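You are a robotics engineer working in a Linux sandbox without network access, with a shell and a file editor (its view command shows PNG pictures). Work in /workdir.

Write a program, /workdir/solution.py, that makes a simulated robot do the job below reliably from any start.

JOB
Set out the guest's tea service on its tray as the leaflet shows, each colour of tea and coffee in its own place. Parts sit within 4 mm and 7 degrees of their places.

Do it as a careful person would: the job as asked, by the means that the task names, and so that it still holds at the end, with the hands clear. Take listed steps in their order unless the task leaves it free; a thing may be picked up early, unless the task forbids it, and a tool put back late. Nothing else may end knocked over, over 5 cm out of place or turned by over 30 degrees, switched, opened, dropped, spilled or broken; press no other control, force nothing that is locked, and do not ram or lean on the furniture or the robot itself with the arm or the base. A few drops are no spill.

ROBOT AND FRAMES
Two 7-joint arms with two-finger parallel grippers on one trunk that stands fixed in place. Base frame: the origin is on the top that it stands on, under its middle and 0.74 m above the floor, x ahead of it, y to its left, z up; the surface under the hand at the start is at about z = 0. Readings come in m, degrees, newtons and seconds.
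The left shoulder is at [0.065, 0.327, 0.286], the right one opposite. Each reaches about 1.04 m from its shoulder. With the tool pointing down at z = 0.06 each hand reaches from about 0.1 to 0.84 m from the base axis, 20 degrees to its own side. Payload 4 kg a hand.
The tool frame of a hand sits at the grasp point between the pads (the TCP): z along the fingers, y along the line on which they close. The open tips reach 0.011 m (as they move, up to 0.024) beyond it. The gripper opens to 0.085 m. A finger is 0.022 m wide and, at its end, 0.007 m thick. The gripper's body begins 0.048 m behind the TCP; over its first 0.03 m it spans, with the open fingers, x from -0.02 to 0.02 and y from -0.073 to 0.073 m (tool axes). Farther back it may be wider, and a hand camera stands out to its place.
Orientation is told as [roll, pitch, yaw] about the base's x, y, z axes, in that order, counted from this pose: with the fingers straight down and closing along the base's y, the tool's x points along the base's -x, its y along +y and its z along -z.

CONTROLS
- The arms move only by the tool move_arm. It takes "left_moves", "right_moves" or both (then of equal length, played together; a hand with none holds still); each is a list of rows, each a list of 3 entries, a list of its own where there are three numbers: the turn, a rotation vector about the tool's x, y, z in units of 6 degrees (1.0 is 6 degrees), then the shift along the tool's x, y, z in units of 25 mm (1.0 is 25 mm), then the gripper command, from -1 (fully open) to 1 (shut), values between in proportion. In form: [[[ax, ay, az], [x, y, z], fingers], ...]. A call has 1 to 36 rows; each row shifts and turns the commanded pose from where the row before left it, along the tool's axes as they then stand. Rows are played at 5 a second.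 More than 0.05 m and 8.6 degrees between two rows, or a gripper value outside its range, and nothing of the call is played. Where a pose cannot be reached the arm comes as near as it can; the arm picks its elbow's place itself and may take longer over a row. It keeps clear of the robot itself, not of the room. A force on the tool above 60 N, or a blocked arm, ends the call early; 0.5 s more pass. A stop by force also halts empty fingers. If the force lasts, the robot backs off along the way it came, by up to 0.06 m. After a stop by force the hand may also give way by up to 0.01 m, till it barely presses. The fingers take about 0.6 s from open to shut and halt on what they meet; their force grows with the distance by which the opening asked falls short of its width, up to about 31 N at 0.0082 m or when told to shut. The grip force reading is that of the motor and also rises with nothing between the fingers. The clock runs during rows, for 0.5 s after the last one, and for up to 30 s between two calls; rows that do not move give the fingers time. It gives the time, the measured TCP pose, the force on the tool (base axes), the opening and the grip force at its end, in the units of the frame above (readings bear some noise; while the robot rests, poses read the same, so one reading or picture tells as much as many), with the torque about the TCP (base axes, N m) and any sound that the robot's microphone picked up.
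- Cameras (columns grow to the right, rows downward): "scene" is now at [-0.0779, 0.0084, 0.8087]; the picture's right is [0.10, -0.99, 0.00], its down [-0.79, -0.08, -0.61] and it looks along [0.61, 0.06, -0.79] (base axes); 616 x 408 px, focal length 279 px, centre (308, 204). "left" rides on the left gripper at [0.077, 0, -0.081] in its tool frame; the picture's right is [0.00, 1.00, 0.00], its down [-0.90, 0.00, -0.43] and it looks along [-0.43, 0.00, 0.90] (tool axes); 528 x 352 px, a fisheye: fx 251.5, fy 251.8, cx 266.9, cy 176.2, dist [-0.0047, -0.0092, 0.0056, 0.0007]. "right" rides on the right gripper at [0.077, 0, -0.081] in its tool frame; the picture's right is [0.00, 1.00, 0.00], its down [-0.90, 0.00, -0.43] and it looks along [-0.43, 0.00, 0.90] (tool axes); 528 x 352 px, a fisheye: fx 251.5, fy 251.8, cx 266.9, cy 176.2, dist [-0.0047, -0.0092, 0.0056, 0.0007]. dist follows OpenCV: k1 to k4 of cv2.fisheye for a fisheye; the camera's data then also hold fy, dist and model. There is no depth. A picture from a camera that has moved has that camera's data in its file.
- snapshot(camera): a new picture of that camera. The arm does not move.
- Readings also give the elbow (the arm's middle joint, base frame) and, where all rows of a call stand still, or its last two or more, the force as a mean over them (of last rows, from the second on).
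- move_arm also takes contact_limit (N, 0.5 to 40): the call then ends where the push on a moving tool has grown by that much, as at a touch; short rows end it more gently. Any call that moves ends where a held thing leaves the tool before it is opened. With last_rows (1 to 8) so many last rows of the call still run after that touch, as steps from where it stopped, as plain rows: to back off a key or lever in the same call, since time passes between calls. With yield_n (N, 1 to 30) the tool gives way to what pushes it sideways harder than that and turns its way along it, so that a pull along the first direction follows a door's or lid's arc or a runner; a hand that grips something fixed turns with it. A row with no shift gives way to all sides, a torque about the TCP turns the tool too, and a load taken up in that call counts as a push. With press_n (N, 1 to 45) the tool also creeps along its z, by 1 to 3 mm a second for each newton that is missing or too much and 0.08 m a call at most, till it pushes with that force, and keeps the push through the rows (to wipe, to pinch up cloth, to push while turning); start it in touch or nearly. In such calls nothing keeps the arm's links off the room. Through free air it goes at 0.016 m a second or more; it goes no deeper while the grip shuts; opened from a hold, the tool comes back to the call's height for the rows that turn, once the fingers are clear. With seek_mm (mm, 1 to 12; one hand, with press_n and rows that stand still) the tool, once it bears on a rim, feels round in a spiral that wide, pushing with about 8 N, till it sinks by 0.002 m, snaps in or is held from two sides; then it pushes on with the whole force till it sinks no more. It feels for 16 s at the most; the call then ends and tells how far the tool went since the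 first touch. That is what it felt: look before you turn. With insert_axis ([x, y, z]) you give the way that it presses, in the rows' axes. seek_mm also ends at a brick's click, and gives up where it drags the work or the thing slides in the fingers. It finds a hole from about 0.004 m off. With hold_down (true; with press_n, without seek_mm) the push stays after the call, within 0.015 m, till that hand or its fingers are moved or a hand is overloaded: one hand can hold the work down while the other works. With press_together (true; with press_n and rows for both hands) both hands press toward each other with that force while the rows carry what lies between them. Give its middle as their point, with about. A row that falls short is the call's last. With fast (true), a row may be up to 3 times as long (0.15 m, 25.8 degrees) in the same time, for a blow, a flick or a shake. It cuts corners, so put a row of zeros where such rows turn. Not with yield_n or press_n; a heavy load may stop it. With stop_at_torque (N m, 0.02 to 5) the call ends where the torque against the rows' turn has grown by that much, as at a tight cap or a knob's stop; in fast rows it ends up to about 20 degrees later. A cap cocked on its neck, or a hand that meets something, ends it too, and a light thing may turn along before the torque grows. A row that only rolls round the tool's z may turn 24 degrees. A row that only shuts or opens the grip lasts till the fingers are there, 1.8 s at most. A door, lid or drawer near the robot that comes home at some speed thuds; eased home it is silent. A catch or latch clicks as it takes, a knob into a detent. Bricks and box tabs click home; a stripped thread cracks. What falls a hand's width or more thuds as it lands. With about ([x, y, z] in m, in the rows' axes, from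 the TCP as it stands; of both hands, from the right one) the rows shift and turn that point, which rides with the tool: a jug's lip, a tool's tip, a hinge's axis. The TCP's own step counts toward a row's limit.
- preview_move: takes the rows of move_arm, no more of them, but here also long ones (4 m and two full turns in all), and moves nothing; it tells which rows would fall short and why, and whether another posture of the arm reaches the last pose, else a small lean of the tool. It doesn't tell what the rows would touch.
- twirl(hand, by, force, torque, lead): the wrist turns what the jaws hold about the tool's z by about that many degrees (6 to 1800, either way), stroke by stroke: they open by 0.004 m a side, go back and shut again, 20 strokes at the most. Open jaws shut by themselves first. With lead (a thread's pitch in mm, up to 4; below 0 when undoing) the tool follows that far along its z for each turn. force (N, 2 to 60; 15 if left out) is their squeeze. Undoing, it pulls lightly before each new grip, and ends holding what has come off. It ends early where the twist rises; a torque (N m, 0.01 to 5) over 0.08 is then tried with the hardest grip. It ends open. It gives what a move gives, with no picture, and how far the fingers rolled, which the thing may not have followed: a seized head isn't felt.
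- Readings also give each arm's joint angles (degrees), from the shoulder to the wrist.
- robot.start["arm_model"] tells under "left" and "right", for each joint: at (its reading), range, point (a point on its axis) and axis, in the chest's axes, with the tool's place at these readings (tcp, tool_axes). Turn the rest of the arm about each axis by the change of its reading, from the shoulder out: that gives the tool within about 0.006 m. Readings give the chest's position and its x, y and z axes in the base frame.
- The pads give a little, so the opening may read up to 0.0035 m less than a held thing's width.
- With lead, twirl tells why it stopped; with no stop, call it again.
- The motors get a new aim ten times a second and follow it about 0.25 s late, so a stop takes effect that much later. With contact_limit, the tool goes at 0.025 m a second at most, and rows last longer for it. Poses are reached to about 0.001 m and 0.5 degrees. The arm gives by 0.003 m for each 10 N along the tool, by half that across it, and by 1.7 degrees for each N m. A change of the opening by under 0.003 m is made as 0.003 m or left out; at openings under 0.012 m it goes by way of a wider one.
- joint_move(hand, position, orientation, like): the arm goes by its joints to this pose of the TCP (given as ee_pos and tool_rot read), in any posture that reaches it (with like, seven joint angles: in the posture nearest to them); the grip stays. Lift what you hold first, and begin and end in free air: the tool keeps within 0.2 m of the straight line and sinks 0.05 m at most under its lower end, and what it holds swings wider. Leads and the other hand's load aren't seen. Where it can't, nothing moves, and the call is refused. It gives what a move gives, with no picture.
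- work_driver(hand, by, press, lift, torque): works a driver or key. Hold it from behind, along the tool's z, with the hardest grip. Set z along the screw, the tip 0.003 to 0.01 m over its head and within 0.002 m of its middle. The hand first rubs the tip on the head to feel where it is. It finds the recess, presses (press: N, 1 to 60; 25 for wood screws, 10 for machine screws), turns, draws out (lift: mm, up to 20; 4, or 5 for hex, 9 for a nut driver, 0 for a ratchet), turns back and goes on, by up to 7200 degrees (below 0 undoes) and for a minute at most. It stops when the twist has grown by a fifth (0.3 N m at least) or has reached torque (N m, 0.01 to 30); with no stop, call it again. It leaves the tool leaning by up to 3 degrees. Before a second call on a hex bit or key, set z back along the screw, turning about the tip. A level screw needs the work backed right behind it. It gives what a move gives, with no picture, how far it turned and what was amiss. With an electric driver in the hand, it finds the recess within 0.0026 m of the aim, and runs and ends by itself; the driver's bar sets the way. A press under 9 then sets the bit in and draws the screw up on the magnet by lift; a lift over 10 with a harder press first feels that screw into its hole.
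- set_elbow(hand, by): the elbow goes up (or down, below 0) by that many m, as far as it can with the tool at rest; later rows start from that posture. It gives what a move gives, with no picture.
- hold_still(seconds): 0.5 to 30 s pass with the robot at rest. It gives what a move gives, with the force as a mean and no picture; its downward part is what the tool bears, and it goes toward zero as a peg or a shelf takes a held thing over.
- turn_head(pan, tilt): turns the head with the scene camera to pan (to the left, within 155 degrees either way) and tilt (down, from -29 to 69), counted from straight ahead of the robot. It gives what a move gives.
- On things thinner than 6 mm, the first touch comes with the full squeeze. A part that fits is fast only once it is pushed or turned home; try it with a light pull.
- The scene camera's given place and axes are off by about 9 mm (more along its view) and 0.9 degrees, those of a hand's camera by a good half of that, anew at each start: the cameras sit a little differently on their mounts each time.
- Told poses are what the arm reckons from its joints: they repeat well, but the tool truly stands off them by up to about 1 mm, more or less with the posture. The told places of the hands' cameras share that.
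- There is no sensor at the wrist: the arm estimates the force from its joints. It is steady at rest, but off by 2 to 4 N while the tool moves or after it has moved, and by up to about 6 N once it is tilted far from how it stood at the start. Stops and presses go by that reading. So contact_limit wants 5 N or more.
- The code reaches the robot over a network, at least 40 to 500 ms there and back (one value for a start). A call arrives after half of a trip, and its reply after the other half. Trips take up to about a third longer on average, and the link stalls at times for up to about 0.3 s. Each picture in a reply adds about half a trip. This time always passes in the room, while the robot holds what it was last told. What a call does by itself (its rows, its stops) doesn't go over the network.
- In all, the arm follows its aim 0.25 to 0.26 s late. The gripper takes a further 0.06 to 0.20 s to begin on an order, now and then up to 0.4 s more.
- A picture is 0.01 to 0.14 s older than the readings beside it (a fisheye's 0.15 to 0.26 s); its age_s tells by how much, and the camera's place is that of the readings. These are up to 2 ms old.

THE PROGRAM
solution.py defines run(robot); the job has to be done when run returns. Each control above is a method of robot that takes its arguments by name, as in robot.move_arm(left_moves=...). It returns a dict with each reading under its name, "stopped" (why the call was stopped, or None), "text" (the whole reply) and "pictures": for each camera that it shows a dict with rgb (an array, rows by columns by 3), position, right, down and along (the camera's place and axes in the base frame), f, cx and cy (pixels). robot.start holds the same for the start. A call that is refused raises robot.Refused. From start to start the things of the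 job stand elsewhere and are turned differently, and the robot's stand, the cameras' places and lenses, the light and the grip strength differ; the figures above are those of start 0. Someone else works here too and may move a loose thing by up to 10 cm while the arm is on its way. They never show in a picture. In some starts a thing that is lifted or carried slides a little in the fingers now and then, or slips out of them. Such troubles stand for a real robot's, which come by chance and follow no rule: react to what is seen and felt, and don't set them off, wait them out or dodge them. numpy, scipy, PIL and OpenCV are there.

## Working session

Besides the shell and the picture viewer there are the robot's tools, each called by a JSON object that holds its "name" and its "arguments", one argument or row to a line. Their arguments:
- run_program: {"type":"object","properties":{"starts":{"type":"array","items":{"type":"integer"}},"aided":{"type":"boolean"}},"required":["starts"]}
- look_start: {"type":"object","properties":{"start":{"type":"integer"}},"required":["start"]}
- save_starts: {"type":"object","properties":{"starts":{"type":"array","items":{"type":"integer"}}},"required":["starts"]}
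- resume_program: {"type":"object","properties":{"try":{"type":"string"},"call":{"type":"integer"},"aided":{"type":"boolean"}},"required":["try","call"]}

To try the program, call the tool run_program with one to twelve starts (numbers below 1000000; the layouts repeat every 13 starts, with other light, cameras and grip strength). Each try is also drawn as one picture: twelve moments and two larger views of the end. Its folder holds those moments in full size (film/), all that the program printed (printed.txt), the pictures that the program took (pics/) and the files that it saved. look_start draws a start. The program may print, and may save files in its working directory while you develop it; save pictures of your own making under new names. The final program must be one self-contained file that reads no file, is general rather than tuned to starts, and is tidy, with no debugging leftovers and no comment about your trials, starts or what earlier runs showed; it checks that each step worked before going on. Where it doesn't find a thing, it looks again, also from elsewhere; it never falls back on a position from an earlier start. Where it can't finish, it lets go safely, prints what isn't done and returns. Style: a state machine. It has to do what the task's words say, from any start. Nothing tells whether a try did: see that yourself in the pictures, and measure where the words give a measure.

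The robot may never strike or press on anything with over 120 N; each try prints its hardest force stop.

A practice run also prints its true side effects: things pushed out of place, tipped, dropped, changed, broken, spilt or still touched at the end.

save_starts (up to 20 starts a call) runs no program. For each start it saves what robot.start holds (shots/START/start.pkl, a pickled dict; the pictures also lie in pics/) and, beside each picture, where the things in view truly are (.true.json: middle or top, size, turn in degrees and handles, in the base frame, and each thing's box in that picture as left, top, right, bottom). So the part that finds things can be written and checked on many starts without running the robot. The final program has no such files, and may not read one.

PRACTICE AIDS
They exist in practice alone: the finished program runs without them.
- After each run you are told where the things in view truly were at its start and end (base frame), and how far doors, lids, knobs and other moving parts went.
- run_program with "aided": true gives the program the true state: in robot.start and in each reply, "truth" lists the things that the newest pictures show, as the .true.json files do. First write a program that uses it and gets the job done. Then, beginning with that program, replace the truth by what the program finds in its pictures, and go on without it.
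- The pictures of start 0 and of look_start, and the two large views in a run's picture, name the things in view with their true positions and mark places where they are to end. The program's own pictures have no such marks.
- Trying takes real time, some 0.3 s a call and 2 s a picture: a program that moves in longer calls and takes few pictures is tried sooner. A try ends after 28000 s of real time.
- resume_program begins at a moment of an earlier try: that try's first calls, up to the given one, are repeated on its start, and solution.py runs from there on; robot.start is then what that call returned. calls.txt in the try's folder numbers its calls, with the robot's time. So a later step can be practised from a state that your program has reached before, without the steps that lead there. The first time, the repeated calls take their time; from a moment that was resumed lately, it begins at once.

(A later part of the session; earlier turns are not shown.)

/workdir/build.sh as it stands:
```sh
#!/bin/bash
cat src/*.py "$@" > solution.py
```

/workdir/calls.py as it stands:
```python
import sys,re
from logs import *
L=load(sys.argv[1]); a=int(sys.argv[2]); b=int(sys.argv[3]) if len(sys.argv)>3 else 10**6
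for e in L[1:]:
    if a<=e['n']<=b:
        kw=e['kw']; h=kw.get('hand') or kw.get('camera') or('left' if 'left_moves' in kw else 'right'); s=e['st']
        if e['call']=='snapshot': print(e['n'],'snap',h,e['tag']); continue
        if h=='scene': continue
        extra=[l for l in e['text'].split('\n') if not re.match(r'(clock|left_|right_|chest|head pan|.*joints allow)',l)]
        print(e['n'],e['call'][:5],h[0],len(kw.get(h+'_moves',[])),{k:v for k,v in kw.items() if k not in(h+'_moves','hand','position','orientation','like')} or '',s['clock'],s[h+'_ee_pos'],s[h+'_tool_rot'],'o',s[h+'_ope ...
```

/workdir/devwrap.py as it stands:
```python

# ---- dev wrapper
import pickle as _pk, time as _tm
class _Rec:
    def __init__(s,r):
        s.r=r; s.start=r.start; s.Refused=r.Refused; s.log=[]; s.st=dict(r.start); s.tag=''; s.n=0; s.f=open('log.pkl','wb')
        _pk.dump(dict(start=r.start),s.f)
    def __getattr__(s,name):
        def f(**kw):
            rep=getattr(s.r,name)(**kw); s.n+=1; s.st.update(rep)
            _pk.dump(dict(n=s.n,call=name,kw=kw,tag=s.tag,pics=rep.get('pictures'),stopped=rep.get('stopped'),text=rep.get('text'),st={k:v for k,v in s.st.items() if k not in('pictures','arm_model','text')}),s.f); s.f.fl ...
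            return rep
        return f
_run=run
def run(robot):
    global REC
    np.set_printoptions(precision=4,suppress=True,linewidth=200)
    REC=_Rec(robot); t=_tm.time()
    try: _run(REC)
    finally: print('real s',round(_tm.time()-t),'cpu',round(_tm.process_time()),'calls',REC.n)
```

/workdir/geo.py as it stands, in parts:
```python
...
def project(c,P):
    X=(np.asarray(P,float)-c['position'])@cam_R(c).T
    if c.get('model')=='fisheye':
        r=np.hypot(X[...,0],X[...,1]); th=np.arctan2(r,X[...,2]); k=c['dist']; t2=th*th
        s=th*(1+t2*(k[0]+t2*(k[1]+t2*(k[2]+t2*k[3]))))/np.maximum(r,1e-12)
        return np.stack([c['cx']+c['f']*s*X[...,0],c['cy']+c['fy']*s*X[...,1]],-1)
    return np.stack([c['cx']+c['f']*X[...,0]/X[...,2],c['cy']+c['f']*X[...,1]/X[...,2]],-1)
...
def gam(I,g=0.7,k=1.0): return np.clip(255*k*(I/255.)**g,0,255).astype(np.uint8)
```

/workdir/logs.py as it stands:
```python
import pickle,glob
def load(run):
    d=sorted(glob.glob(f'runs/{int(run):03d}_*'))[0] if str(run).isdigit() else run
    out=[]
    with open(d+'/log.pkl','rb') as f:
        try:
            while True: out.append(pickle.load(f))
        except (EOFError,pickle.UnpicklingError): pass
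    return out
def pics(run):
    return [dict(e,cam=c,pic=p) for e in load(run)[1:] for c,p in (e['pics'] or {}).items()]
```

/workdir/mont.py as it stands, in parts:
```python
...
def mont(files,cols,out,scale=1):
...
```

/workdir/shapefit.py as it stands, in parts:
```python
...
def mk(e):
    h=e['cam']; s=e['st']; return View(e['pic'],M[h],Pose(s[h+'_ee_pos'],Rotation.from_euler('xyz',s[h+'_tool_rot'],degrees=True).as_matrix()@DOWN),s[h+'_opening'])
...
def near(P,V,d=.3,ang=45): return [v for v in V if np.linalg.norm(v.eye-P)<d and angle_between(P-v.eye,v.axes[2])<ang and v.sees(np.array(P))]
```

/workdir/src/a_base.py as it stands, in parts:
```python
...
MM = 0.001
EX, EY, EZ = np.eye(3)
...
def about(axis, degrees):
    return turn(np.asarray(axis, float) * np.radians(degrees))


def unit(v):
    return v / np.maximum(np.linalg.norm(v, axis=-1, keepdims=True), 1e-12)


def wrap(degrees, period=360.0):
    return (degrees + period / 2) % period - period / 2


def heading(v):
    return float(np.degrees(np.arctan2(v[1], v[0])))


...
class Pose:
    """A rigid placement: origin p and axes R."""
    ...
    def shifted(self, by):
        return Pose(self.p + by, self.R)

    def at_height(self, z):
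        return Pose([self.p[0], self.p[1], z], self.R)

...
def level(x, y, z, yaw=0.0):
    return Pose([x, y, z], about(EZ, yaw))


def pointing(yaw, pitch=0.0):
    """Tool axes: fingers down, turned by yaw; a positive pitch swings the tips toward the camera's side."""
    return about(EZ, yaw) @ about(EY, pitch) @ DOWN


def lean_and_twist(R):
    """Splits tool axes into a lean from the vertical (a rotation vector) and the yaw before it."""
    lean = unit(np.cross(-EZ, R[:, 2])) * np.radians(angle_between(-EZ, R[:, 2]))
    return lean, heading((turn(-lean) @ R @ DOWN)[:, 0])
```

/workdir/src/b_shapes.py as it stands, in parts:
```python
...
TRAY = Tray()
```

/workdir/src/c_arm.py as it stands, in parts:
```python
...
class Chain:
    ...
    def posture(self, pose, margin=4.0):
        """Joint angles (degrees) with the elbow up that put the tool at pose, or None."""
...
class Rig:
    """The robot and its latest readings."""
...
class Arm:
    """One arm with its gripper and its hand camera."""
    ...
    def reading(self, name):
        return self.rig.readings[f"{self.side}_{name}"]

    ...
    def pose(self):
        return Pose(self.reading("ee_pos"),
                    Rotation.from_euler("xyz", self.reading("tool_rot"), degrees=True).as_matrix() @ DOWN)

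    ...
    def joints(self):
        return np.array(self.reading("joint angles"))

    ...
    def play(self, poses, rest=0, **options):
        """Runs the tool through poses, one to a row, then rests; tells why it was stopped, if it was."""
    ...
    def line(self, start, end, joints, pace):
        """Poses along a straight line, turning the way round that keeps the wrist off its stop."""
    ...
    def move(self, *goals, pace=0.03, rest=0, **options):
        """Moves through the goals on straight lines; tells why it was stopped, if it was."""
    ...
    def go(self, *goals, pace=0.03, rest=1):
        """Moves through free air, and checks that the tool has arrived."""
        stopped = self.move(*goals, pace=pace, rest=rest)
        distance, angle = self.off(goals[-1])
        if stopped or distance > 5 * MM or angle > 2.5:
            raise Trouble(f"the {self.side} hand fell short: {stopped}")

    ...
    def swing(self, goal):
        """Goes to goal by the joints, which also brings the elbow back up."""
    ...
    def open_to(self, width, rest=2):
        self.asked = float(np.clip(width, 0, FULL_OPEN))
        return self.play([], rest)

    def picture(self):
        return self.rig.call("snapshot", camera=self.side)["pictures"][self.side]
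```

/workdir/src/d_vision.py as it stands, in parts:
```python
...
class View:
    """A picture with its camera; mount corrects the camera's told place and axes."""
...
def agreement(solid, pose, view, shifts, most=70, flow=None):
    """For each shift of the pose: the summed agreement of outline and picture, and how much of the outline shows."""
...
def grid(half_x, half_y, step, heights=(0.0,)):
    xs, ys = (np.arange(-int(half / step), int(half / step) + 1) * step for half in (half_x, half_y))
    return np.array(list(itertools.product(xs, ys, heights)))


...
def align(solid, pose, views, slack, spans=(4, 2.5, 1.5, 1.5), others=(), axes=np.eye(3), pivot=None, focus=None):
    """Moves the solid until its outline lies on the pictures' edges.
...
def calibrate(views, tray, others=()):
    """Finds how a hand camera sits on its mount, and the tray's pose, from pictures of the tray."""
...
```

View /workdir/v/a.png

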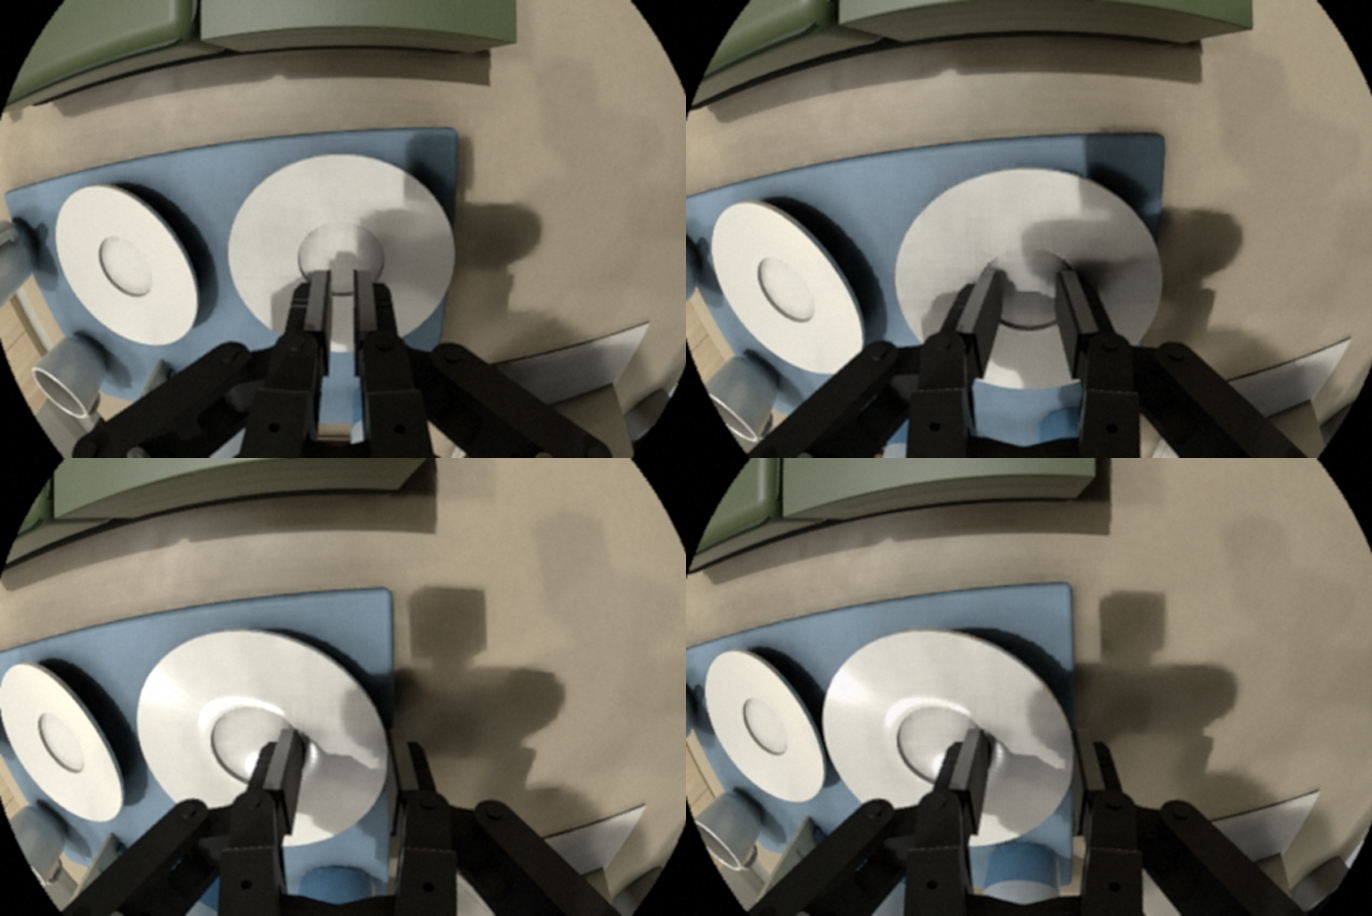

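```bash
cd /workdir && cat > e1.py <<'E'
def tr(a,name,near):
    a.picture(); rig=a.rig
    c=[t for t in rig.readings['truth'] if t['name']==name]
    if not c: return None
    t=min(c,key=lambda t:np.linalg.norm(np.array(t['centre'][:2])-near[:2])); return t['centre'],t['tilt'],t['yaw']
def st(a,tag): print(tag,a.pose.p,'o',a.opening,a.reading('gripper_force'),'F',a.force)
def run(robot):
    rig=Rig(robot); L=Arm(rig,'left'); a=Arm(rig,'right')
    c=np.array([.4485,-.299,.009]); R=pointing(90)
    a.swing(Pose([.42,-.35,.3],R))
    g=c+[-.0345,0,0]; a.open_to(.046)
    a.go(Pose(g+[0,0,.06],R),Pose(g+[0,0,.037],R)); a.move(Pose(g+[0,0,.02],R),pace=.001,contact_limit=5); st(a,'touch')
    z=a.pose.p[2]; a.play([Pose([g[0],g[1],z+.001],R)],rest=1)
    a.open_to(.025,4); st(a,'shut')
    a.go(a.pose.at_height(.22),Pose([.56,0.0,.25],R),rest=2); st(a,'carried'); print(tr(a,'saucer',a.pose.p))
    e=np.array([.594,.17,.225]); RL=about(EX,-64.5)@pointing(-90); print(RL)
    L.swing(Pose(e-RL@[.077,0,-.081],RL)); REC.tag='side'; L.picture(); REC.tag=''
    L.swing(Pose([.5,.36,.25],pointing(90)))
    p=np.array([.596,-.043,0]); g=p+[-.0345,0,0]
    a.go(Pose(g+[0,0,.055],R),rest=2); print(tr(a,'saucer',p)); print(a.move(Pose(g+[0,0,.03],R),pace=.001,contact_limit=6)); st(a,'down')
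    a.open_to(.046,3); a.go(a.pose.at_height(.1),rest=2); print(tr(a,'saucer',p))
    # cup
    c=np.array([.671,-.1965,.009]); R=pointing(93); a.open_to(.08)
    a.go(a.pose.at_height(.15),Pose(c+[0,0,.14],R),Pose(c+[0,0,.05],R)); a.open_to(.04,4); st(a,'cup')
    a.go(a.pose.at_height(.15),Pose(p+[0,0,.15],R),Pose(p+[0,0,.075],R),rest=2); print(tr(a,'coffee cup',p))
    print(a.move(Pose(p+[0,0,.04],R),pace=.001,contact_limit=6)); st(a,'down'); a.open_to(.08,3); a.go(a.pose.at_height(.15),rest=2); print(tr(a,'coffee cup',p))
    a.go(a.pose.at_height(.25),Pose([.45,-.4,.3],R))
    a=L
    for name,c,yaw,w,h in [('breakfast tea carton',[.548,.363,.009],90,.038,.056),('coffee capsule',[.613,.363,.009],180,.029,.032),('milk',[.613,.435,.009],180,.036,.03)]:
        c=np.array(c); R=pointing(yaw); a.open_to(w+.016)
        a.go(a.pose.at_height(.13),Pose(c+[0,0,.13],R),Pose(c+[0,0,h],R))
        for k in (.002,-.002,-.006,-.012):
            a.open_to(w+k,3); st(a,'%s %.3f'%(name,w+k))
        a.go(Pose(c+[0,0,h+.03],R),rest=2); print(tr(a,name,c)); a.go(Pose(c+[0,0,h+.001],R)); a.open_to(w+.016,3); a.go(a.pose.at_height(.13),rest=2); print(tr(a,name,c))
E
./build.sh e1.py devwrap.py
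```

```text
(no output)
```

{"name": "run_program", "arguments": {
  "starts": [0],
  "aided": true
}}

```text
start 0: the program crashed; ended at 134 s after 60 calls; force stops 0; side effects: tea milk1 is still touched; picture: runs/011_start0/film.png
truly, at the start (base frame, m): tea tray middle [0.53, 0.065, 0.017], turned 90.0 degrees; saucer middle [0.449, -0.299, 0.019], turned 93.0 degrees; coffee cup middle [0.694, -0.305, 0.037], turned -148.0 degrees; small water bottle middle [0.419, -0.179, 0.075], turned 93.0 degrees; saucer middle [0.575, -0.292, 0.019], turned 93.0 degrees; coffee cup middle [0.671, -0.188, 0.037], turned 93.0 degrees; small water bottle middle [0.518, -0.172, 0.075], turned 151.0 degrees; welcome card middle [0.584, -0.174, 0.052], turned 93.0 degrees; lower divider middle [0.42, 0.323, 0.025], turned 90.0 degrees; upper divider middle [0.48, 0.323, 0.029], turned 90.0 degrees; breakfast tea carton middle [0.548, 0.363, 0.034], turned 90.0 degrees; mint tea carton middle [0.464, 0.461, 0.034], turned -153.0 degrees; camomile tea carton middle [0.548, 0.291, 0.034], turned 90.0 degrees; berry tea carton middle [0.548, 0.435, 0.034], turned 90.0 degrees; coffee capsule middle [0.699, 0.491, 0.014], turned -117.0 degrees; coffee capsule middle [0.613, 0.363, 0.023], turned 90.0 degrees
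truly, at the end (base frame, m): tea tray middle [0.53, 0.065, 0.017], turned 90.0 degrees; saucer middle [0.596, -0.043, 0.017], turned 93.0 degrees; coffee cup middle [0.694, -0.305, 0.037], turned -148.0 degrees; small water bottle middle [0.419, -0.179, 0.075], turned 93.0 degrees; saucer middle [0.575, -0.292, 0.019], turned 93.0 degrees; coffee cup middle [0.595, -0.035, 0.044], turned 93.0 degrees; small water bottle middle [0.518, -0.172, 0.075], turned 151.0 degrees; welcome card middle [0.584, -0.174, 0.052], turned 93.0 degrees; lower divider middle [0.42, 0.323, 0.025], turned 90.0 degrees; upper divider middle [0.48, 0.323, 0.029], turned 90.0 degrees; breakfast tea carton middle [0.549, 0.364, 0.034], turned 90.0 degrees; mint tea carton middle [0.464, 0.461, 0.034], turned -153.0 degrees; camomile tea carton middle [0.548, 0.291, 0.034], turned 90.0 degrees; berry tea carton middle [0.468, 0.405, 0.034], turned 92.0 degrees; coffee capsule middle [0.699, 0.491, 0.014], turned -117.0 degrees; coffee capsule middle [0.612, 0.364, 0.023], turned 90.0 degrees
-0.     -0.4305]]
([0.597, -0.043, 0.033], 1, 93.0)
stopped in row 19 (right hand): the force on the tool changed by as much as was asked; the commanded pose now lies on the row's line, as far along as the tool got
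down [ 0.5612 -0.0428  0.0396] o 0.034 24.7 F [-0.4  1.4  0.9]
([0.596, -0.043, 0.017], 0, 93.0)
cup [ 0.6714 -0.1966  0.0579] o 0.0559 30.2 F [-2.1  1.1  2.2]
([0.595, -0.035, 0.053], 1, 94.0)
stopped in row 16 (right hand): the force on the tool changed by as much as was asked; the commanded pose now lies on the row's line, as far along as the tool got
down [ 0.5962 -0.0424  0.065 ] o 0.0559 30.7 F [-0.4  2.8  0.3]
([0.595, -0.035, 0.044], 0, 93.0)
breakfast tea carton 0.040 [0.5477 0.3633 0.0652] o 0.0405 0.0 F [ 1.1  0.  -0.4]
breakfast tea carton 0.036 [0.5477 0.3633 0.0652] o 0.0376 3.4 F [ 1.1  0.  -0.2]
breakfast tea carton 0.032 [0.5477 0.3633 0.0653] o 0.0372 15.0 F [1. 0. 0.]
breakfast tea carton 0.026 [0.5478 0.3633 0.0656] o 0.034 27.2 F [ 0.5 -0.1  2.2]
([0.548, 0.362, 0.063], 0, 90.0)
([0.549, 0.364, 0.034], 0, 90.0)
coffee capsule 0.031 [0.6122 0.363  0.0417] o 0.0313 0.0 F [ 0.8 -0.2  0. ]
coffee capsule 0.027 [0.6123 0.3628 0.0419] o 0.0284 2.8 F [ 0.8 -0.3  0.2]
coffee capsule 0.023 [0.6123 0.3628 0.0419] o 0.0284 18.1 F [ 0.9 -0.3  0.3]
coffee capsule 0.017 [0.6123 0.3628 0.0419] o 0.0284 30.1 F [ 0.9 -0.3  0.2]
([0.613, 0.364, 0.052], 0, 90.0)
([0.612, 0.364, 0.023], 0, 90.0)
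milk 0.038 [0.614  0.4353 0.0427] o 0.0372 0.8 F [-0.4 -1.   3.3]
milk 0.034 [0.6142 0.4354 0.0432] o 0.0376 0.5 F [ 1.6 -1.3  3.2]
milk 0.030 [0.6145 0.4363 0.0434] o 0.0337 0.8 F [0.3 0.3 3. ]
milk 0.024 [0.6142 0.4354 0.0431] o 0.0245 3.5 F [2.  0.  1.6]
None
real s 123 cpu 1 calls 60
Traceback (most recent call last):
  File "solution.py", line 731, in run
    try: _run(REC)
         ~~~~^^^^^
  File "solution.py", line 712, in run
    a.go(Pose(c+[0,0,h+.03],R),rest=2); print(tr(a,name,c)); a.go(Pose(c+[0,0,h+.001],R)); a.open_to(w+.016,3); a.go(a.pose.at_height(.13),rest=2); print(tr(a,name,c))
                                                             ~~~~^^^^^^^^^^^^^^^^^^^^^^^^
  File "solution.py", line 445, in go
    raise Trouble(f"the {self.side} hand fell short: {stopped}")
<run_path>.Trouble: the left hand fell short: None
```

```bash
cd /workdir && head -8 runs/011_start0/printed.txt; python calls.py 11 50 61; python - <<'E'
from logs import *; from mont import mont
P=[p for p in pics(11) if p['call']=='snapshot']
print([(p['n'],p['tag']) for p in P])
mont([p['pic']['rgb'][:,:,::-1].copy() for p in P],3,'v/a.png',1)
E
```

```text
touch [ 0.4146 -0.2989  0.0397] o 0.0464 0.0 F [0.4 3.6 0.5]
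shut [ 0.4137 -0.2991  0.0413] o 0.034 25.1 F [-0.1  2.8  2. ]
carried [ 0.5603 -0.0004  0.2491] o 0.034 24.7 F [ 0.8  0.9 -0.2]
([0.595, -0.001, 0.226], 1, 93.0)
[[-0.      1.      0.    ]
 [ 0.4305  0.     -0.9026]
 [-0.9026 -0.     -0.4305]]
([0.597, -0.043, 0.033], 1, 93.0)
50 move_ l 6  116.4 [0.6124, 0.3631, 0.1303] [-0.3, 0.2, 179.9] o 0.0449 0.1 F [0.3, -0.3, -1.6]   
51 snap left 
52 move_ l 2  117.9 [0.6124, 0.363, 0.13] [-0.3, 0.2, 179.9] o 0.052 0.0 F [0.3, -0.3, -1.5]   
53 move_ l 11  121.3 [0.6136, 0.4365, 0.0412] [-0.2, 0.2, -179.7] o 0.0556 2.4 F [1.4, 2.0, 5.5]   
54 move_ l 3  124.1 [0.614, 0.4353, 0.0427] [-0.1, 0.1, -179.9] o 0.0372 0.8 F [-0.4, -1.0, 3.3]  stopped in row 2 (left hand): the held thing left the tool; the commanded pose is now the measured one stopped in row 2 (left hand): the held thing left the tool; the commanded pose is now the measured one
55 move_ l 3  126.0 [0.6142, 0.4354, 0.0432] [0.0, 0.4, -179.8] o 0.0376 0.5 F [1.6, -1.3, 3.2]   
56 move_ l 3  128.3 [0.6145, 0.4363, 0.0434] [0.0, 0.2, 180.0] o 0.0337 0.8 F [0.3, 0.3, 3.0]   
57 move_ l 3  129.8 [0.6142, 0.4354, 0.0431] [0.1, 0.1, -180.0] o 0.0245 3.5 F [2.0, 0.0, 1.6]   
58 move_ l 3  131.6 [0.6128, 0.4355, 0.0676] [0.1, 0.0, 180.0] o 0.0245 0.0 F [-0.3, -0.9, -0.8]   
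59 snap left 
60 move_ l 2  133.7 [0.6157, 0.4373, 0.0551] [-1.0, 0.4, -179.6] o 0.0245 0.1 F [-2.6, 1.6, 20.9]   
[(8, ''), (10, 'side'), (13, ''), (17, ''), (22, ''), (26, ''), (35, ''), (39, ''), (47, ''), (51, ''), (59, '')]
```

View /workdir/v/a.png

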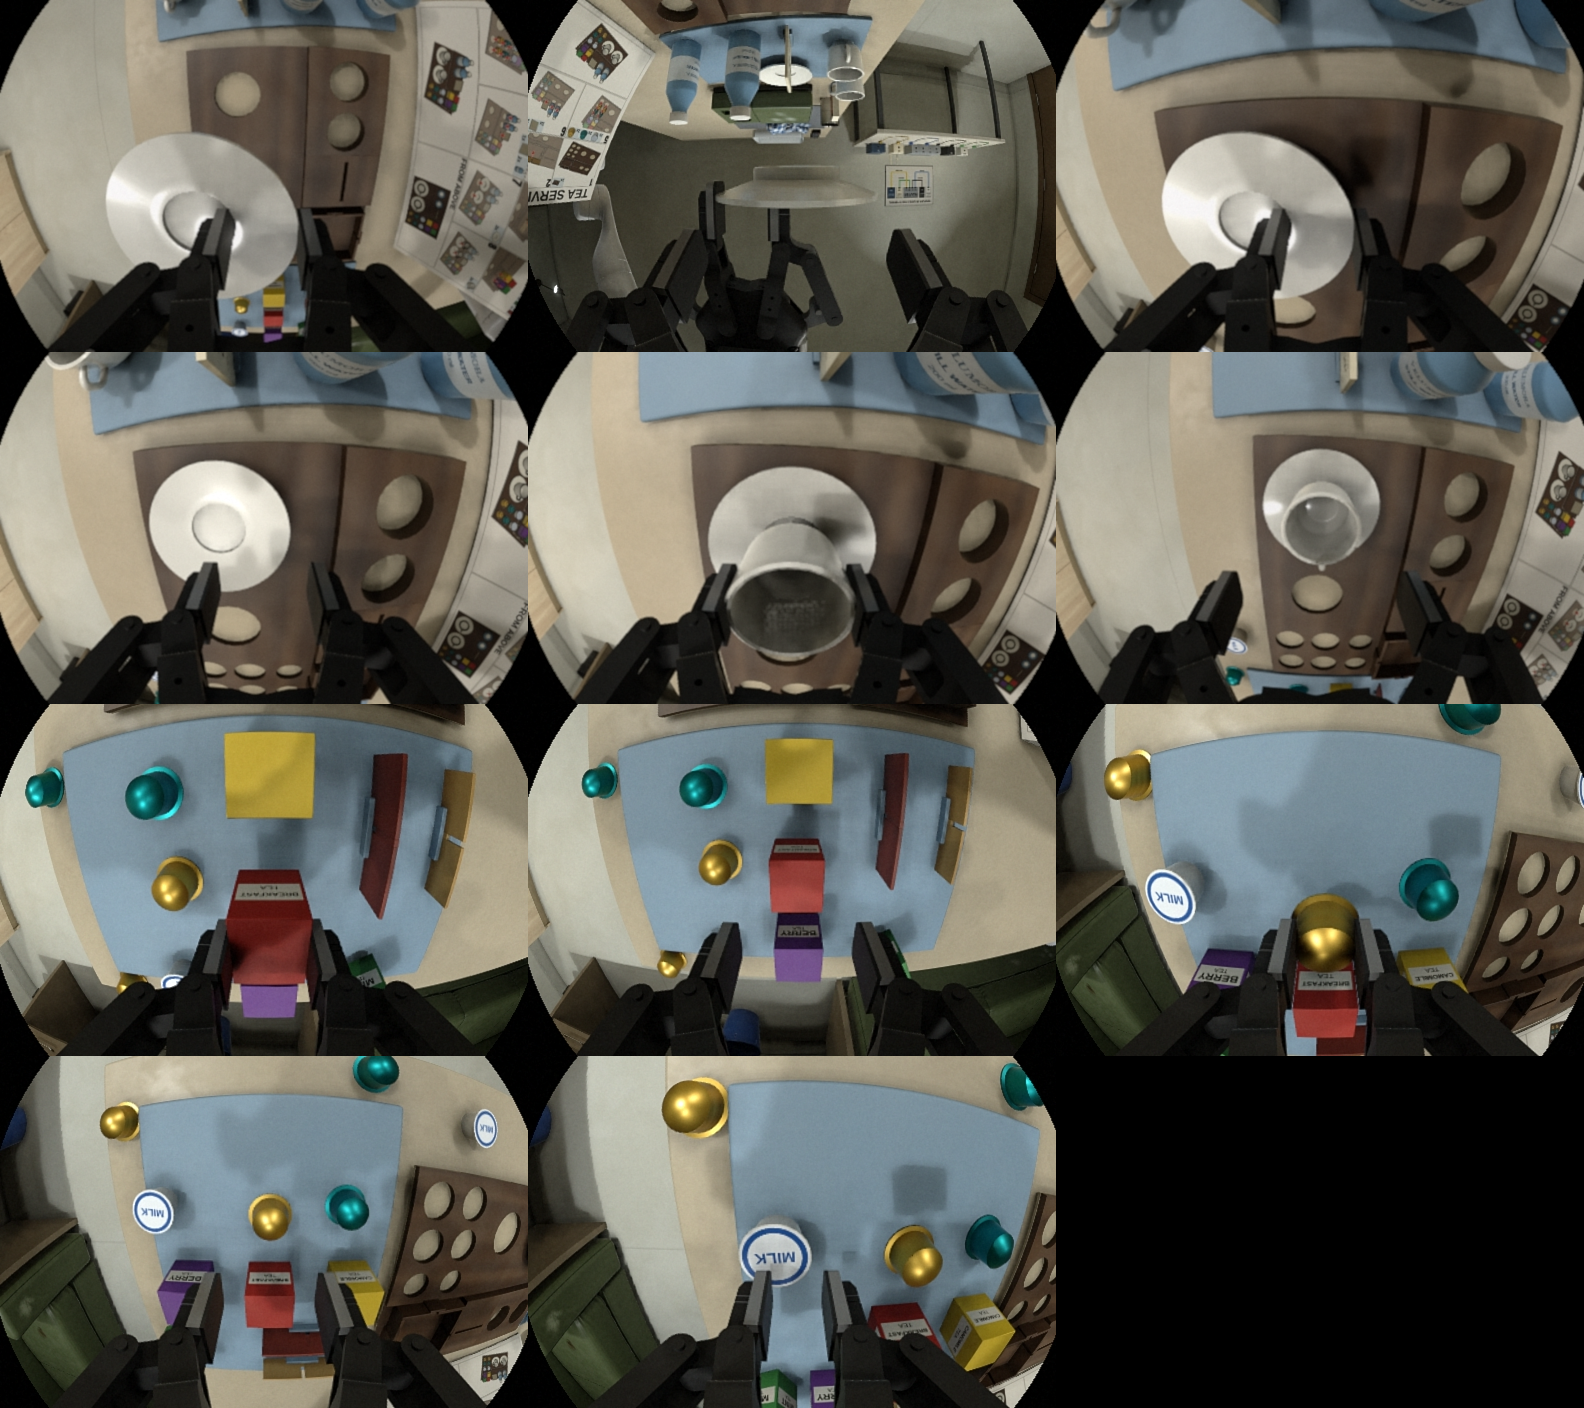

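```bash
cd /workdir
python - <<'E'
from shapefit import *
from geo import plane
P=[p for p in pics(11) if p['call']=='snapshot']
v=mk(P[1]); res=.0001
a=np.arange(1400)*res; b=np.arange(500)*res
pts=np.array([.525,-.0005,.255])+a[None,:,None]*EX-b[:,None,None]*EZ
m=v.project(pts).astype(np.float32); I=gam(cv2.remap(v.picture['rgb'],m[...,0],m[...,1],cv2.INTER_CUBIC)[:,:,::-1],.6)
I=np.ascontiguousarray(I)
for x in range(0,1400,100): cv2.line(I,(x,0),(x,12),(0,255,255)); cv2.putText(I,str(x//10-70),(x+2,24),0,.45,(0,255,255))
for y in range(0,500,50): cv2.line(I,(0,y),(12,y),(0,255,255)); cv2.putText(I,str(255-y//10),(14,y+4),0,.45,(0,255,255))
cv2.imwrite('v/a.png',I); print(v.eye)
E
```

```text
[0.59430412 0.16320148 0.22478454]
```

View /workdir/v/a.png

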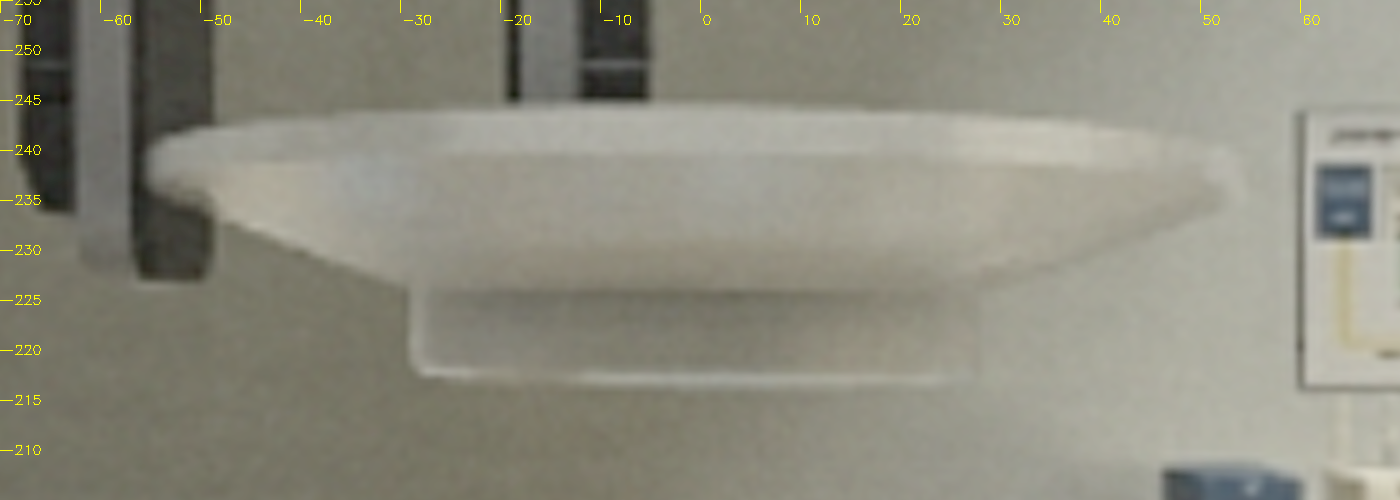

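```bash
cd /workdir
cat > e1.py <<'E'
CAMERA = np.array([0.077, 0.0, -0.081]); GAZE = np.array([-0.43, 0.0, 0.903])
def viewpoint(arm,target,distance,side):
    az=heading(target-arm.chain.shoulder)
    for _,tilt,yaw in sorted((abs(t-12)/15+abs(wrap(y-side))/40,t,y) for t in(12,0,25,-15,-30) for y in range(0,360,15)):
        R=pointing(az+yaw,25.5-tilt); P=Pose(target-R@(CAMERA+distance*GAZE),R)
        if P.p[0]<.42: P=P.at_height(max(P.p[2],.33))
        if arm.chain.posture(P,8) is not None: return P
def snap(a): return View(a.picture(),a.mount,a.pose,a.opening)
def visit(a,P,tag):
    if P is None: print('no view',tag); return
    t0=a.rig.readings['clock']; a.go(P,rest=2); REC.tag=tag; v=snap(a); REC.tag=''; print(tag,a.side,P.p,np.round(lean_and_twist(P.R)[1]),a.joints.round(),round(a.rig.readings['clock']-t0,1)); return v
def run(robot):
    rig=Rig(robot); L=Arm(rig,'left'); R=Arm(rig,'right')
    v=View(robot.start['pictures']['scene']); G=grid(.14,.5,.007); best=(0,)
    for yaw in range(-20,21,4):
        P=level(.53,.2,0,yaw); s,_=agreement(TRAY,P,v,G,150); k=s.argmax(); best=max(best,(s[k],yaw,k))
    tray=align(TRAY,level(.53,.2,0,best[1]).shifted(G[best[2]]),[v],(30,30,0,0,0,5)).pose; print(best,tray.p,tray.yaw)
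    for a in(R,L):
        s=1 if a is L else -1; a.park=Pose([.36,.55*s,.38],pointing(180+35*s))
        a.go(a.pose.at_height(.36)); a.swing(a.park)
    for a in(R,L):
        s=1 if a is L else -1
        t=tray.p+[0,0,.01]; d=t-a.chain.shoulder; d[2]=0; t=t-unit(d)*np.clip(np.linalg.norm(d)-.62,0,.12)
        V=[]
        for i,side in enumerate((90,180,270)):
            P=viewpoint(a,t,.28,side)
            if P is not None and not V: a.swing(P.at_height(.33))
            V.append(visit(a,P,'cal'))
        V=[v for v in V if v]
        G=grid(.05,.05,.004); best=(0,)
        for yaw in range(-6,7,2):
            P=level(*tray.p,tray.yaw+yaw); sc=sum(agreement(TRAY,P,v,G,150)[0] for v in V); k=sc.argmax(); best=max(best,(sc[k]/len(V),yaw,k))
        a.mount,f=calibrate(V,level(*(tray.p+G[best[2]]),tray.yaw+best[1])); tray=f.pose; print(best,a.mount/MM,f.support,f.count,tray.p,tray.yaw)
        for u,w in[(.17,0),(.13,.32),(-.06,.32),(.13,-.33),(-.04,-.33),(-.2,-.34)]:
            t=tray([u,w,0])
            if (t[1]>-.02)==(a is L):
                for side in((150,) if u>0 else (230,)): visit(a,viewpoint(a,t,.32,side),'survey')
        if a is L: visit(a,viewpoint(a,tray([-.1,0,.1]),.3,180),'leaflet')
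        a.go(a.pose.at_height(max(.33,a.pose.p[2]))); a.swing(a.park)
E
./build.sh e1.py devwrap.py
```

```text
(no output)
```

{"name": "run_program", "arguments": {
  "starts": [1,10,2],
  "aided": true
}}

```text
start 1: the program crashed; ended at 20 s after 4 calls; force stops 0; side effects: none; picture: runs/012_start1/film.png
truly, at the start (base frame, m): tea tray middle [0.53, 0.365, 0.017], turned 90.0 degrees; saucer middle [0.448, 0.015, 0.019], turned 90.0 degrees; coffee cup middle [0.679, -0.079, 0.026], turned -30.0 degrees; small water bottle middle [0.245, 0.102, 0.066], turned -69.0 degrees; saucer middle [0.574, 0.015, 0.019], turned 90.0 degrees; coffee cup middle [0.723, 0.21, 0.028], turned 77.0 degrees; small water bottle middle [0.51, 0.137, 0.075], turned 90.0 degrees; welcome card middle [0.59, 0.132, 0.052], turned 90.0 degrees; lower divider middle [0.42, 0.623, 0.025], turned 90.0 degrees; upper divider middle [0.48, 0.623, 0.029], turned 90.0 degrees; breakfast tea carton middle [0.548, 0.663, 0.034], turned 90.0 degrees; mint tea carton middle [0.485, 0.711, 0.034], turned 117.0 degrees; camomile tea carton middle [0.551, 0.598, 0.034], turned 120.0 degrees; berry tea carton middle [0.467, 0.769, 0.034], turned -88.0 degrees; coffee capsule middle [0.712, 0.53, 0.014], turned -158.0 degrees; coffee capsule middle [0.613, 0.663, 0.023], turned 90.0 degrees
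truly, at the end (base frame, m): tea tray middle [0.53, 0.365, 0.017], turned 90.0 degrees; saucer middle [0.448, 0.015, 0.019], turned 90.0 degrees; coffee cup middle [0.679, -0.079, 0.026], turned -30.0 degrees; small water bottle middle [0.245, 0.102, 0.066], turned -69.0 degrees; saucer middle [0.574, 0.015, 0.019], turned 90.0 degrees; coffee cup middle [0.723, 0.21, 0.028], turned 77.0 degrees; small water bottle middle [0.51, 0.137, 0.075], turned 90.0 degrees; welcome card middle [0.59, 0.132, 0.052], turned 90.0 degrees; lower divider middle [0.42, 0.623, 0.025], turned 90.0 degrees; upper divider middle [0.48, 0.623, 0.029], turned 90.0 degrees; breakfast tea carton middle [0.548, 0.663, 0.034], turned 90.0 degrees; mint tea carton middle [0.485, 0.711, 0.034], turned 117.0 degrees; camomile tea carton middle [0.551, 0.598, 0.034], turned 120.0 degrees; berry tea carton middle [0.467, 0.769, 0.034], turned -88.0 degrees; coffee capsule middle [0.712, 0.53, 0.014], turned -158.0 degrees; coffee capsule middle [0.613, 0.663, 0.023], turned 90.0 degrees
(np.float64(0.6695281832658649), 0, np.int64(2813)) [0.5255 0.3741 0.    ] 0.05151843738880008
real s 16 cpu 2 calls 4
Traceback (most recent call last):
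  File "solution.py", line 736, in run
    try: _run(REC)
         ~~~~^^^^^
  File "solution.py", line 705, in run
    if P is not None and not V: a.swing(P.at_height(.33))
                                ~~~~~~~^^^^^^^^^^^^^^^^^^
  File "solution.py", line 459, in swing
    raise Trouble(f"the {self.side} hand does not reach that far")
<run_path>.Trouble: the right hand does not reach that far

start 10: the program crashed; ended at 22 s after 4 calls; force stops 0; side effects: none; picture: runs/012_start10/film.png
truly, at the start (base frame, m): tea tray middle [0.53, 0.465, 0.017], turned 90.0 degrees; saucer middle [0.448, 0.115, 0.019], turned 90.0 degrees; coffee cup middle [0.725, 0.016, 0.022], turned -148.0 degrees; small water bottle middle [0.307, 0.194, 0.066], turned 48.0 degrees; saucer middle [0.574, 0.115, 0.019], turned 90.0 degrees; coffee cup middle [0.699, 0.225, 0.037], turned -143.0 degrees; small water bottle middle [0.51, 0.237, 0.075], turned 90.0 degrees; welcome card middle [0.59, 0.232, 0.052], turned 90.0 degrees; lower divider middle [0.42, 0.723, 0.025], turned 90.0 degrees; upper divider middle [0.48, 0.723, 0.029], turned 90.0 degrees; breakfast tea carton middle [0.533, 0.749, 0.034], turned 95.0 degrees; mint tea carton middle [0.467, 0.866, 0.034], turned -53.0 degrees; camomile tea carton middle [0.548, 0.691, 0.034], turned 90.0 degrees; berry tea carton middle [0.548, 0.835, 0.034], turned 90.0 degrees; coffee capsule middle [0.677, 0.702, 0.023], turned 160.0 degrees; coffee capsule middle [0.613, 0.763, 0.023], turned 90.0 degrees
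truly, at the end (base frame, m): tea tray middle [0.53, 0.465, 0.017], turned 90.0 degrees; saucer middle [0.448, 0.115, 0.019], turned 90.0 degrees; coffee cup middle [0.725, 0.016, 0.022], turned -148.0 degrees; small water bottle middle [0.307, 0.194, 0.066], turned 48.0 degrees; saucer middle [0.574, 0.115, 0.019], turned 90.0 degrees; coffee cup middle [0.699, 0.225, 0.037], turned -143.0 degrees; small water bottle middle [0.51, 0.237, 0.075], turned 90.0 degrees; welcome card middle [0.59, 0.232, 0.052], turned 90.0 degrees; lower divider middle [0.42, 0.723, 0.025], turned 90.0 degrees; upper divider middle [0.48, 0.723, 0.029], turned 90.0 degrees; breakfast tea carton middle [0.533, 0.749, 0.034], turned 95.0 degrees; mint tea carton middle [0.467, 0.866, 0.034], turned -53.0 degrees; camomile tea carton middle [0.548, 0.691, 0.034], turned 90.0 degrees; berry tea carton middle [0.548, 0.835, 0.034], turned 90.0 degrees; coffee capsule middle [0.677, 0.702, 0.023], turned 160.0 degrees; coffee capsule middle [0.613, 0.763, 0.023], turned 90.0 degrees
(np.float64(0.6545005212057441), 0, np.int64(3108)) [ 0.5409  0.4364 -0.    ] -0.016172218676701627
real s 18 cpu 2 calls 4
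Traceback (most recent call last):
  File "solution.py", line 736, in run
    try: _run(REC)
         ~~~~^^^^^
  File "solution.py", line 705, in run
    if P is not None and not V: a.swing(P.at_height(.33))
                                ~~~~~~~^^^^^^^^^^^^^^^^^^
  File "solution.py", line 459, in swing
    raise Trouble(f"the {self.side} hand does not reach that far")
<run_path>.Trouble: the right hand does not reach that far

start 2: the program crashed; ended at 21 s after 4 calls; force stops 0; side effects: none; picture: runs/012_start2/film.png
truly, at the start (base frame, m): tea tray middle [0.53, 0.315, 0.017], turned 90.0 degrees; saucer middle [0.448, -0.035, 0.019], turned 90.0 degrees; coffee cup middle [0.676, -0.047, 0.037], turned 90.0 degrees; small water bottle middle [0.252, 0.015, 0.066], turned -56.0 degrees; saucer middle [0.574, -0.035, 0.019], turned 90.0 degrees; coffee cup middle [0.706, 0.16, 0.028], turned -83.0 degrees; small water bottle middle [0.496, 0.086, 0.075], turned -4.0 degrees; welcome card middle [0.59, 0.082, 0.052], turned 90.0 degrees; lower divider middle [0.42, 0.573, 0.025], turned 90.0 degrees; upper divider middle [0.48, 0.573, 0.029], turned 90.0 degrees; breakfast tea carton middle [0.519, 0.592, 0.034], turned 18.0 degrees; mint tea carton middle [0.477, 0.668, 0.034], turned -174.0 degrees; camomile tea carton middle [0.547, 0.523, 0.034], turned 100.0 degrees; berry tea carton middle [0.548, 0.685, 0.034], turned 90.0 degrees; coffee capsule middle [0.712, 0.736, 0.019], turned -109.0 degrees; coffee capsule middle [0.613, 0.613, 0.023], turned 90.0 degrees
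truly, at the end (base frame, m): tea tray middle [0.53, 0.315, 0.017], turned 90.0 degrees; saucer middle [0.448, -0.035, 0.019], turned 90.0 degrees; coffee cup middle [0.676, -0.047, 0.037], turned 90.0 degrees; small water bottle middle [0.252, 0.015, 0.066], turned -56.0 degrees; saucer middle [0.574, -0.035, 0.019], turned 90.0 degrees; coffee cup middle [0.706, 0.16, 0.028], turned -83.0 degrees; small water bottle middle [0.496, 0.086, 0.075], turned -4.0 degrees; welcome card middle [0.59, 0.082, 0.052], turned 90.0 degrees; lower divider middle [0.42, 0.573, 0.025], turned 90.0 degrees; upper divider middle [0.48, 0.573, 0.029], turned 90.0 degrees; breakfast tea carton middle [0.519, 0.592, 0.034], turned 18.0 degrees; mint tea carton middle [0.477, 0.668, 0.034], turned -174.0 degrees; camomile tea carton middle [0.547, 0.523, 0.034], turned 100.0 degrees; berry tea carton middle [0.548, 0.685, 0.034], turned 90.0 degrees; coffee capsule middle [0.712, 0.736, 0.019], turned -109.0 degrees; coffee capsule middle [0.613, 0.613, 0.023], turned 90.0 degrees
(np.float64(0.6865564572399476), 0, np.int64(3376)) [0.5517 0.3097 0.    ] -0.14180861518392
real s 17 cpu 2 calls 4
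Traceback (most recent call last):
  File "solution.py", line 736, in run
    try: _run(REC)
         ~~~~^^^^^
  File "solution.py", line 705, in run
    if P is not None and not V: a.swing(P.at_height(.33))
                                ~~~~~~~^^^^^^^^^^^^^^^^^^
  File "solution.py", line 459, in swing
    raise Trouble(f"the {self.side} hand does not reach that far")
<run_path>.Trouble: the right hand does not reach that far
```

```bash
cd /workdir && python - <<'E'
s=open('e1.py').read()
s=s.replace("a.swing(P.at_height(.33))","a.swing(P)").replace("a.go(a.pose.at_height(max(.33,a.pose.p[2]))); a.swing(a.park)","a.swing(a.park)")
s=s.replace("if P.p[0]<.42: P=P.at_height(max(P.p[2],.33))","P=P.at_height(max(P.p[2],.33 if P.p[0]<.42 else .2))")
s=s.replace("t0=a.rig.readings['clock']; a.go(P,rest=2);","t0=a.rig.readings['clock']; a.swing(P);")
s=s.replace("            if P is not None and not V: a.swing(P)\n","")
open('e1.py','w').write(s)
E
./build.sh e1.py devwrap.py
```

```text
(no output)
```

{"name": "run_program", "arguments": {
  "starts": [1],
  "aided": true
}}

```text
start 1: the program ran to its end; ended at 93 s after 32 calls; force stops 0; side effects: none; picture: runs/013_start1/film.png
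truly, at the start (base frame, m): tea tray middle [0.53, 0.365, 0.017], turned 90.0 degrees; saucer middle [0.448, 0.015, 0.019], turned 90.0 degrees; coffee cup middle [0.679, -0.079, 0.026], turned -30.0 degrees; small water bottle middle [0.245, 0.102, 0.066], turned -69.0 degrees; saucer middle [0.574, 0.015, 0.019], turned 90.0 degrees; coffee cup middle [0.723, 0.21, 0.028], turned 77.0 degrees; small water bottle middle [0.51, 0.137, 0.075], turned 90.0 degrees; welcome card middle [0.59, 0.132, 0.052], turned 90.0 degrees; lower divider middle [0.42, 0.623, 0.025], turned 90.0 degrees; upper divider middle [0.48, 0.623, 0.029], turned 90.0 degrees; breakfast tea carton middle [0.548, 0.663, 0.034], turned 90.0 degrees; mint tea carton middle [0.485, 0.711, 0.034], turned 117.0 degrees; camomile tea carton middle [0.551, 0.598, 0.034], turned 120.0 degrees; berry tea carton middle [0.467, 0.769, 0.034], turned -88.0 degrees; coffee capsule middle [0.712, 0.53, 0.014], turned -158.0 degrees; coffee capsule middle [0.613, 0.663, 0.023], turned 90.0 degrees
truly, at the end (base frame, m): tea tray middle [0.53, 0.365, 0.017], turned 90.0 degrees; saucer middle [0.448, 0.015, 0.019], turned 90.0 degrees; coffee cup middle [0.679, -0.079, 0.026], turned -30.0 degrees; small water bottle middle [0.245, 0.102, 0.066], turned -69.0 degrees; saucer middle [0.574, 0.015, 0.019], turned 90.0 degrees; coffee cup middle [0.723, 0.21, 0.028], turned 77.0 degrees; small water bottle middle [0.51, 0.137, 0.075], turned 90.0 degrees; welcome card middle [0.59, 0.132, 0.052], turned 90.0 degrees; lower divider middle [0.42, 0.623, 0.025], turned 90.0 degrees; upper divider middle [0.48, 0.623, 0.029], turned 90.0 degrees; breakfast tea carton middle [0.548, 0.663, 0.034], turned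 90.0 degrees; mint tea carton middle [0.485, 0.711, 0.034], turned 117.0 degrees; camomile tea carton middle [0.551, 0.598, 0.034], turned 120.0 degrees; berry tea carton middle [0.467, 0.769, 0.034], turned -88.0 degrees; coffee capsule middle [0.712, 0.53, 0.014], turned -158.0 degrees; coffee capsule middle [0.613, 0.663, 0.023], turned 90.0 degrees
(np.float64(0.6695281832658649), 0, np.int64(2813)) [0.5255 0.3741 0.    ] 0.05151843738880008
cal right [0.4614 0.2739 0.2   ] 177.0 [ 62.  64.   4.  20.   9.  90. -64.] 5.1
cal right [0.4604 0.2757 0.2   ] -123.0 [56. 54. -0. 41.  0. 71. -0.] 4.2
cal right [0.4583 0.2759 0.2   ] -63.0 [51. 65. -3. 19. -9. 90. 64.] 4.2
(np.float64(0.4217512329021033), 0, np.int64(309)) [  2.8831   0.6488 -11.4276 -10.2077  -9.8778  -2.5395] 0.930062630480167 958 [0.528  0.3673 0.    ] 0.5055103759364115
cal left [0.5282 0.3652 0.2   ] 95.0 [-14.  29.  -2.  91. -14.  63. 104.] 6.0
cal left [0.5301 0.3675 0.2   ] -175.0 [ -3.  20.   2. 105.  -1.  41.   1.] 6.3
cal left [0.5279 0.3694 0.2   ] -85.0 [   3.   29.   -1.   91.   15.   64. -106.] 6.3
(np.float64(0.3764457614597578), 0, np.int64(312)) [-1.0286 -1.7418  5.3275  4.0278 -1.1961  0.4197] 0.948118006103764 983 [0.5292 0.3654 0.    ] 0.2151104326954388
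survey left [0.7085 0.3613 0.2164] 153.0 [-7. 42. -2. 62. -7. 64. 35.] 8.5
survey left [0.6684 0.686  0.2164] -179.0 [-33.  52.   2.  43.  -9.  74.  35.] 2.2
survey left [0.4687 0.6955 0.2164] -94.0 [-35.  30.   2.  84.  11.  57. -55.] 5.5
survey left [0.6662 0.0272 0.2164] 124.0 [22. 47. -2. 53. -6. 69. 34.] 5.5
survey left [0.5007 0.0371 0.2164] -169.0 [ 40.  28.   0.  88.  12.  56. -56.] 5.6
survey left [0.3409 0.024  0.33  ] 177.0 [ 54.   8.  -2.  95.  12.  69. -55.] 1.9
leaflet left [0.4354 0.3656 0.2968] -175.0 [  8.   1.  14. 109.  -0.  56.   1.] 3.8
real s 68 cpu 2 calls 32
```

```bash
cd /workdir && python - <<'E'
from logs import *; from mont import mont
P=[p for p in pics(13) if p['call']=='snapshot']
print(P[0]['pic'].keys(), [p['pic'].get('age_s') for p in P])
mont([p['pic']['rgb'][:,:,::-1].copy() for p in P[4:]],3,'v/a.png',1)
E
```

```text
dict_keys(['position', 'right', 'down', 'along', 'f', 'cx', 'cy', 'fy', 'dist', 'model', 'age_s', 'rgb']) [0.232, 0.217, 0.246, 0.199, 0.196, 0.221, 0.218, 0.211, 0.227, 0.196, 0.202, 0.207, 0.194]
```

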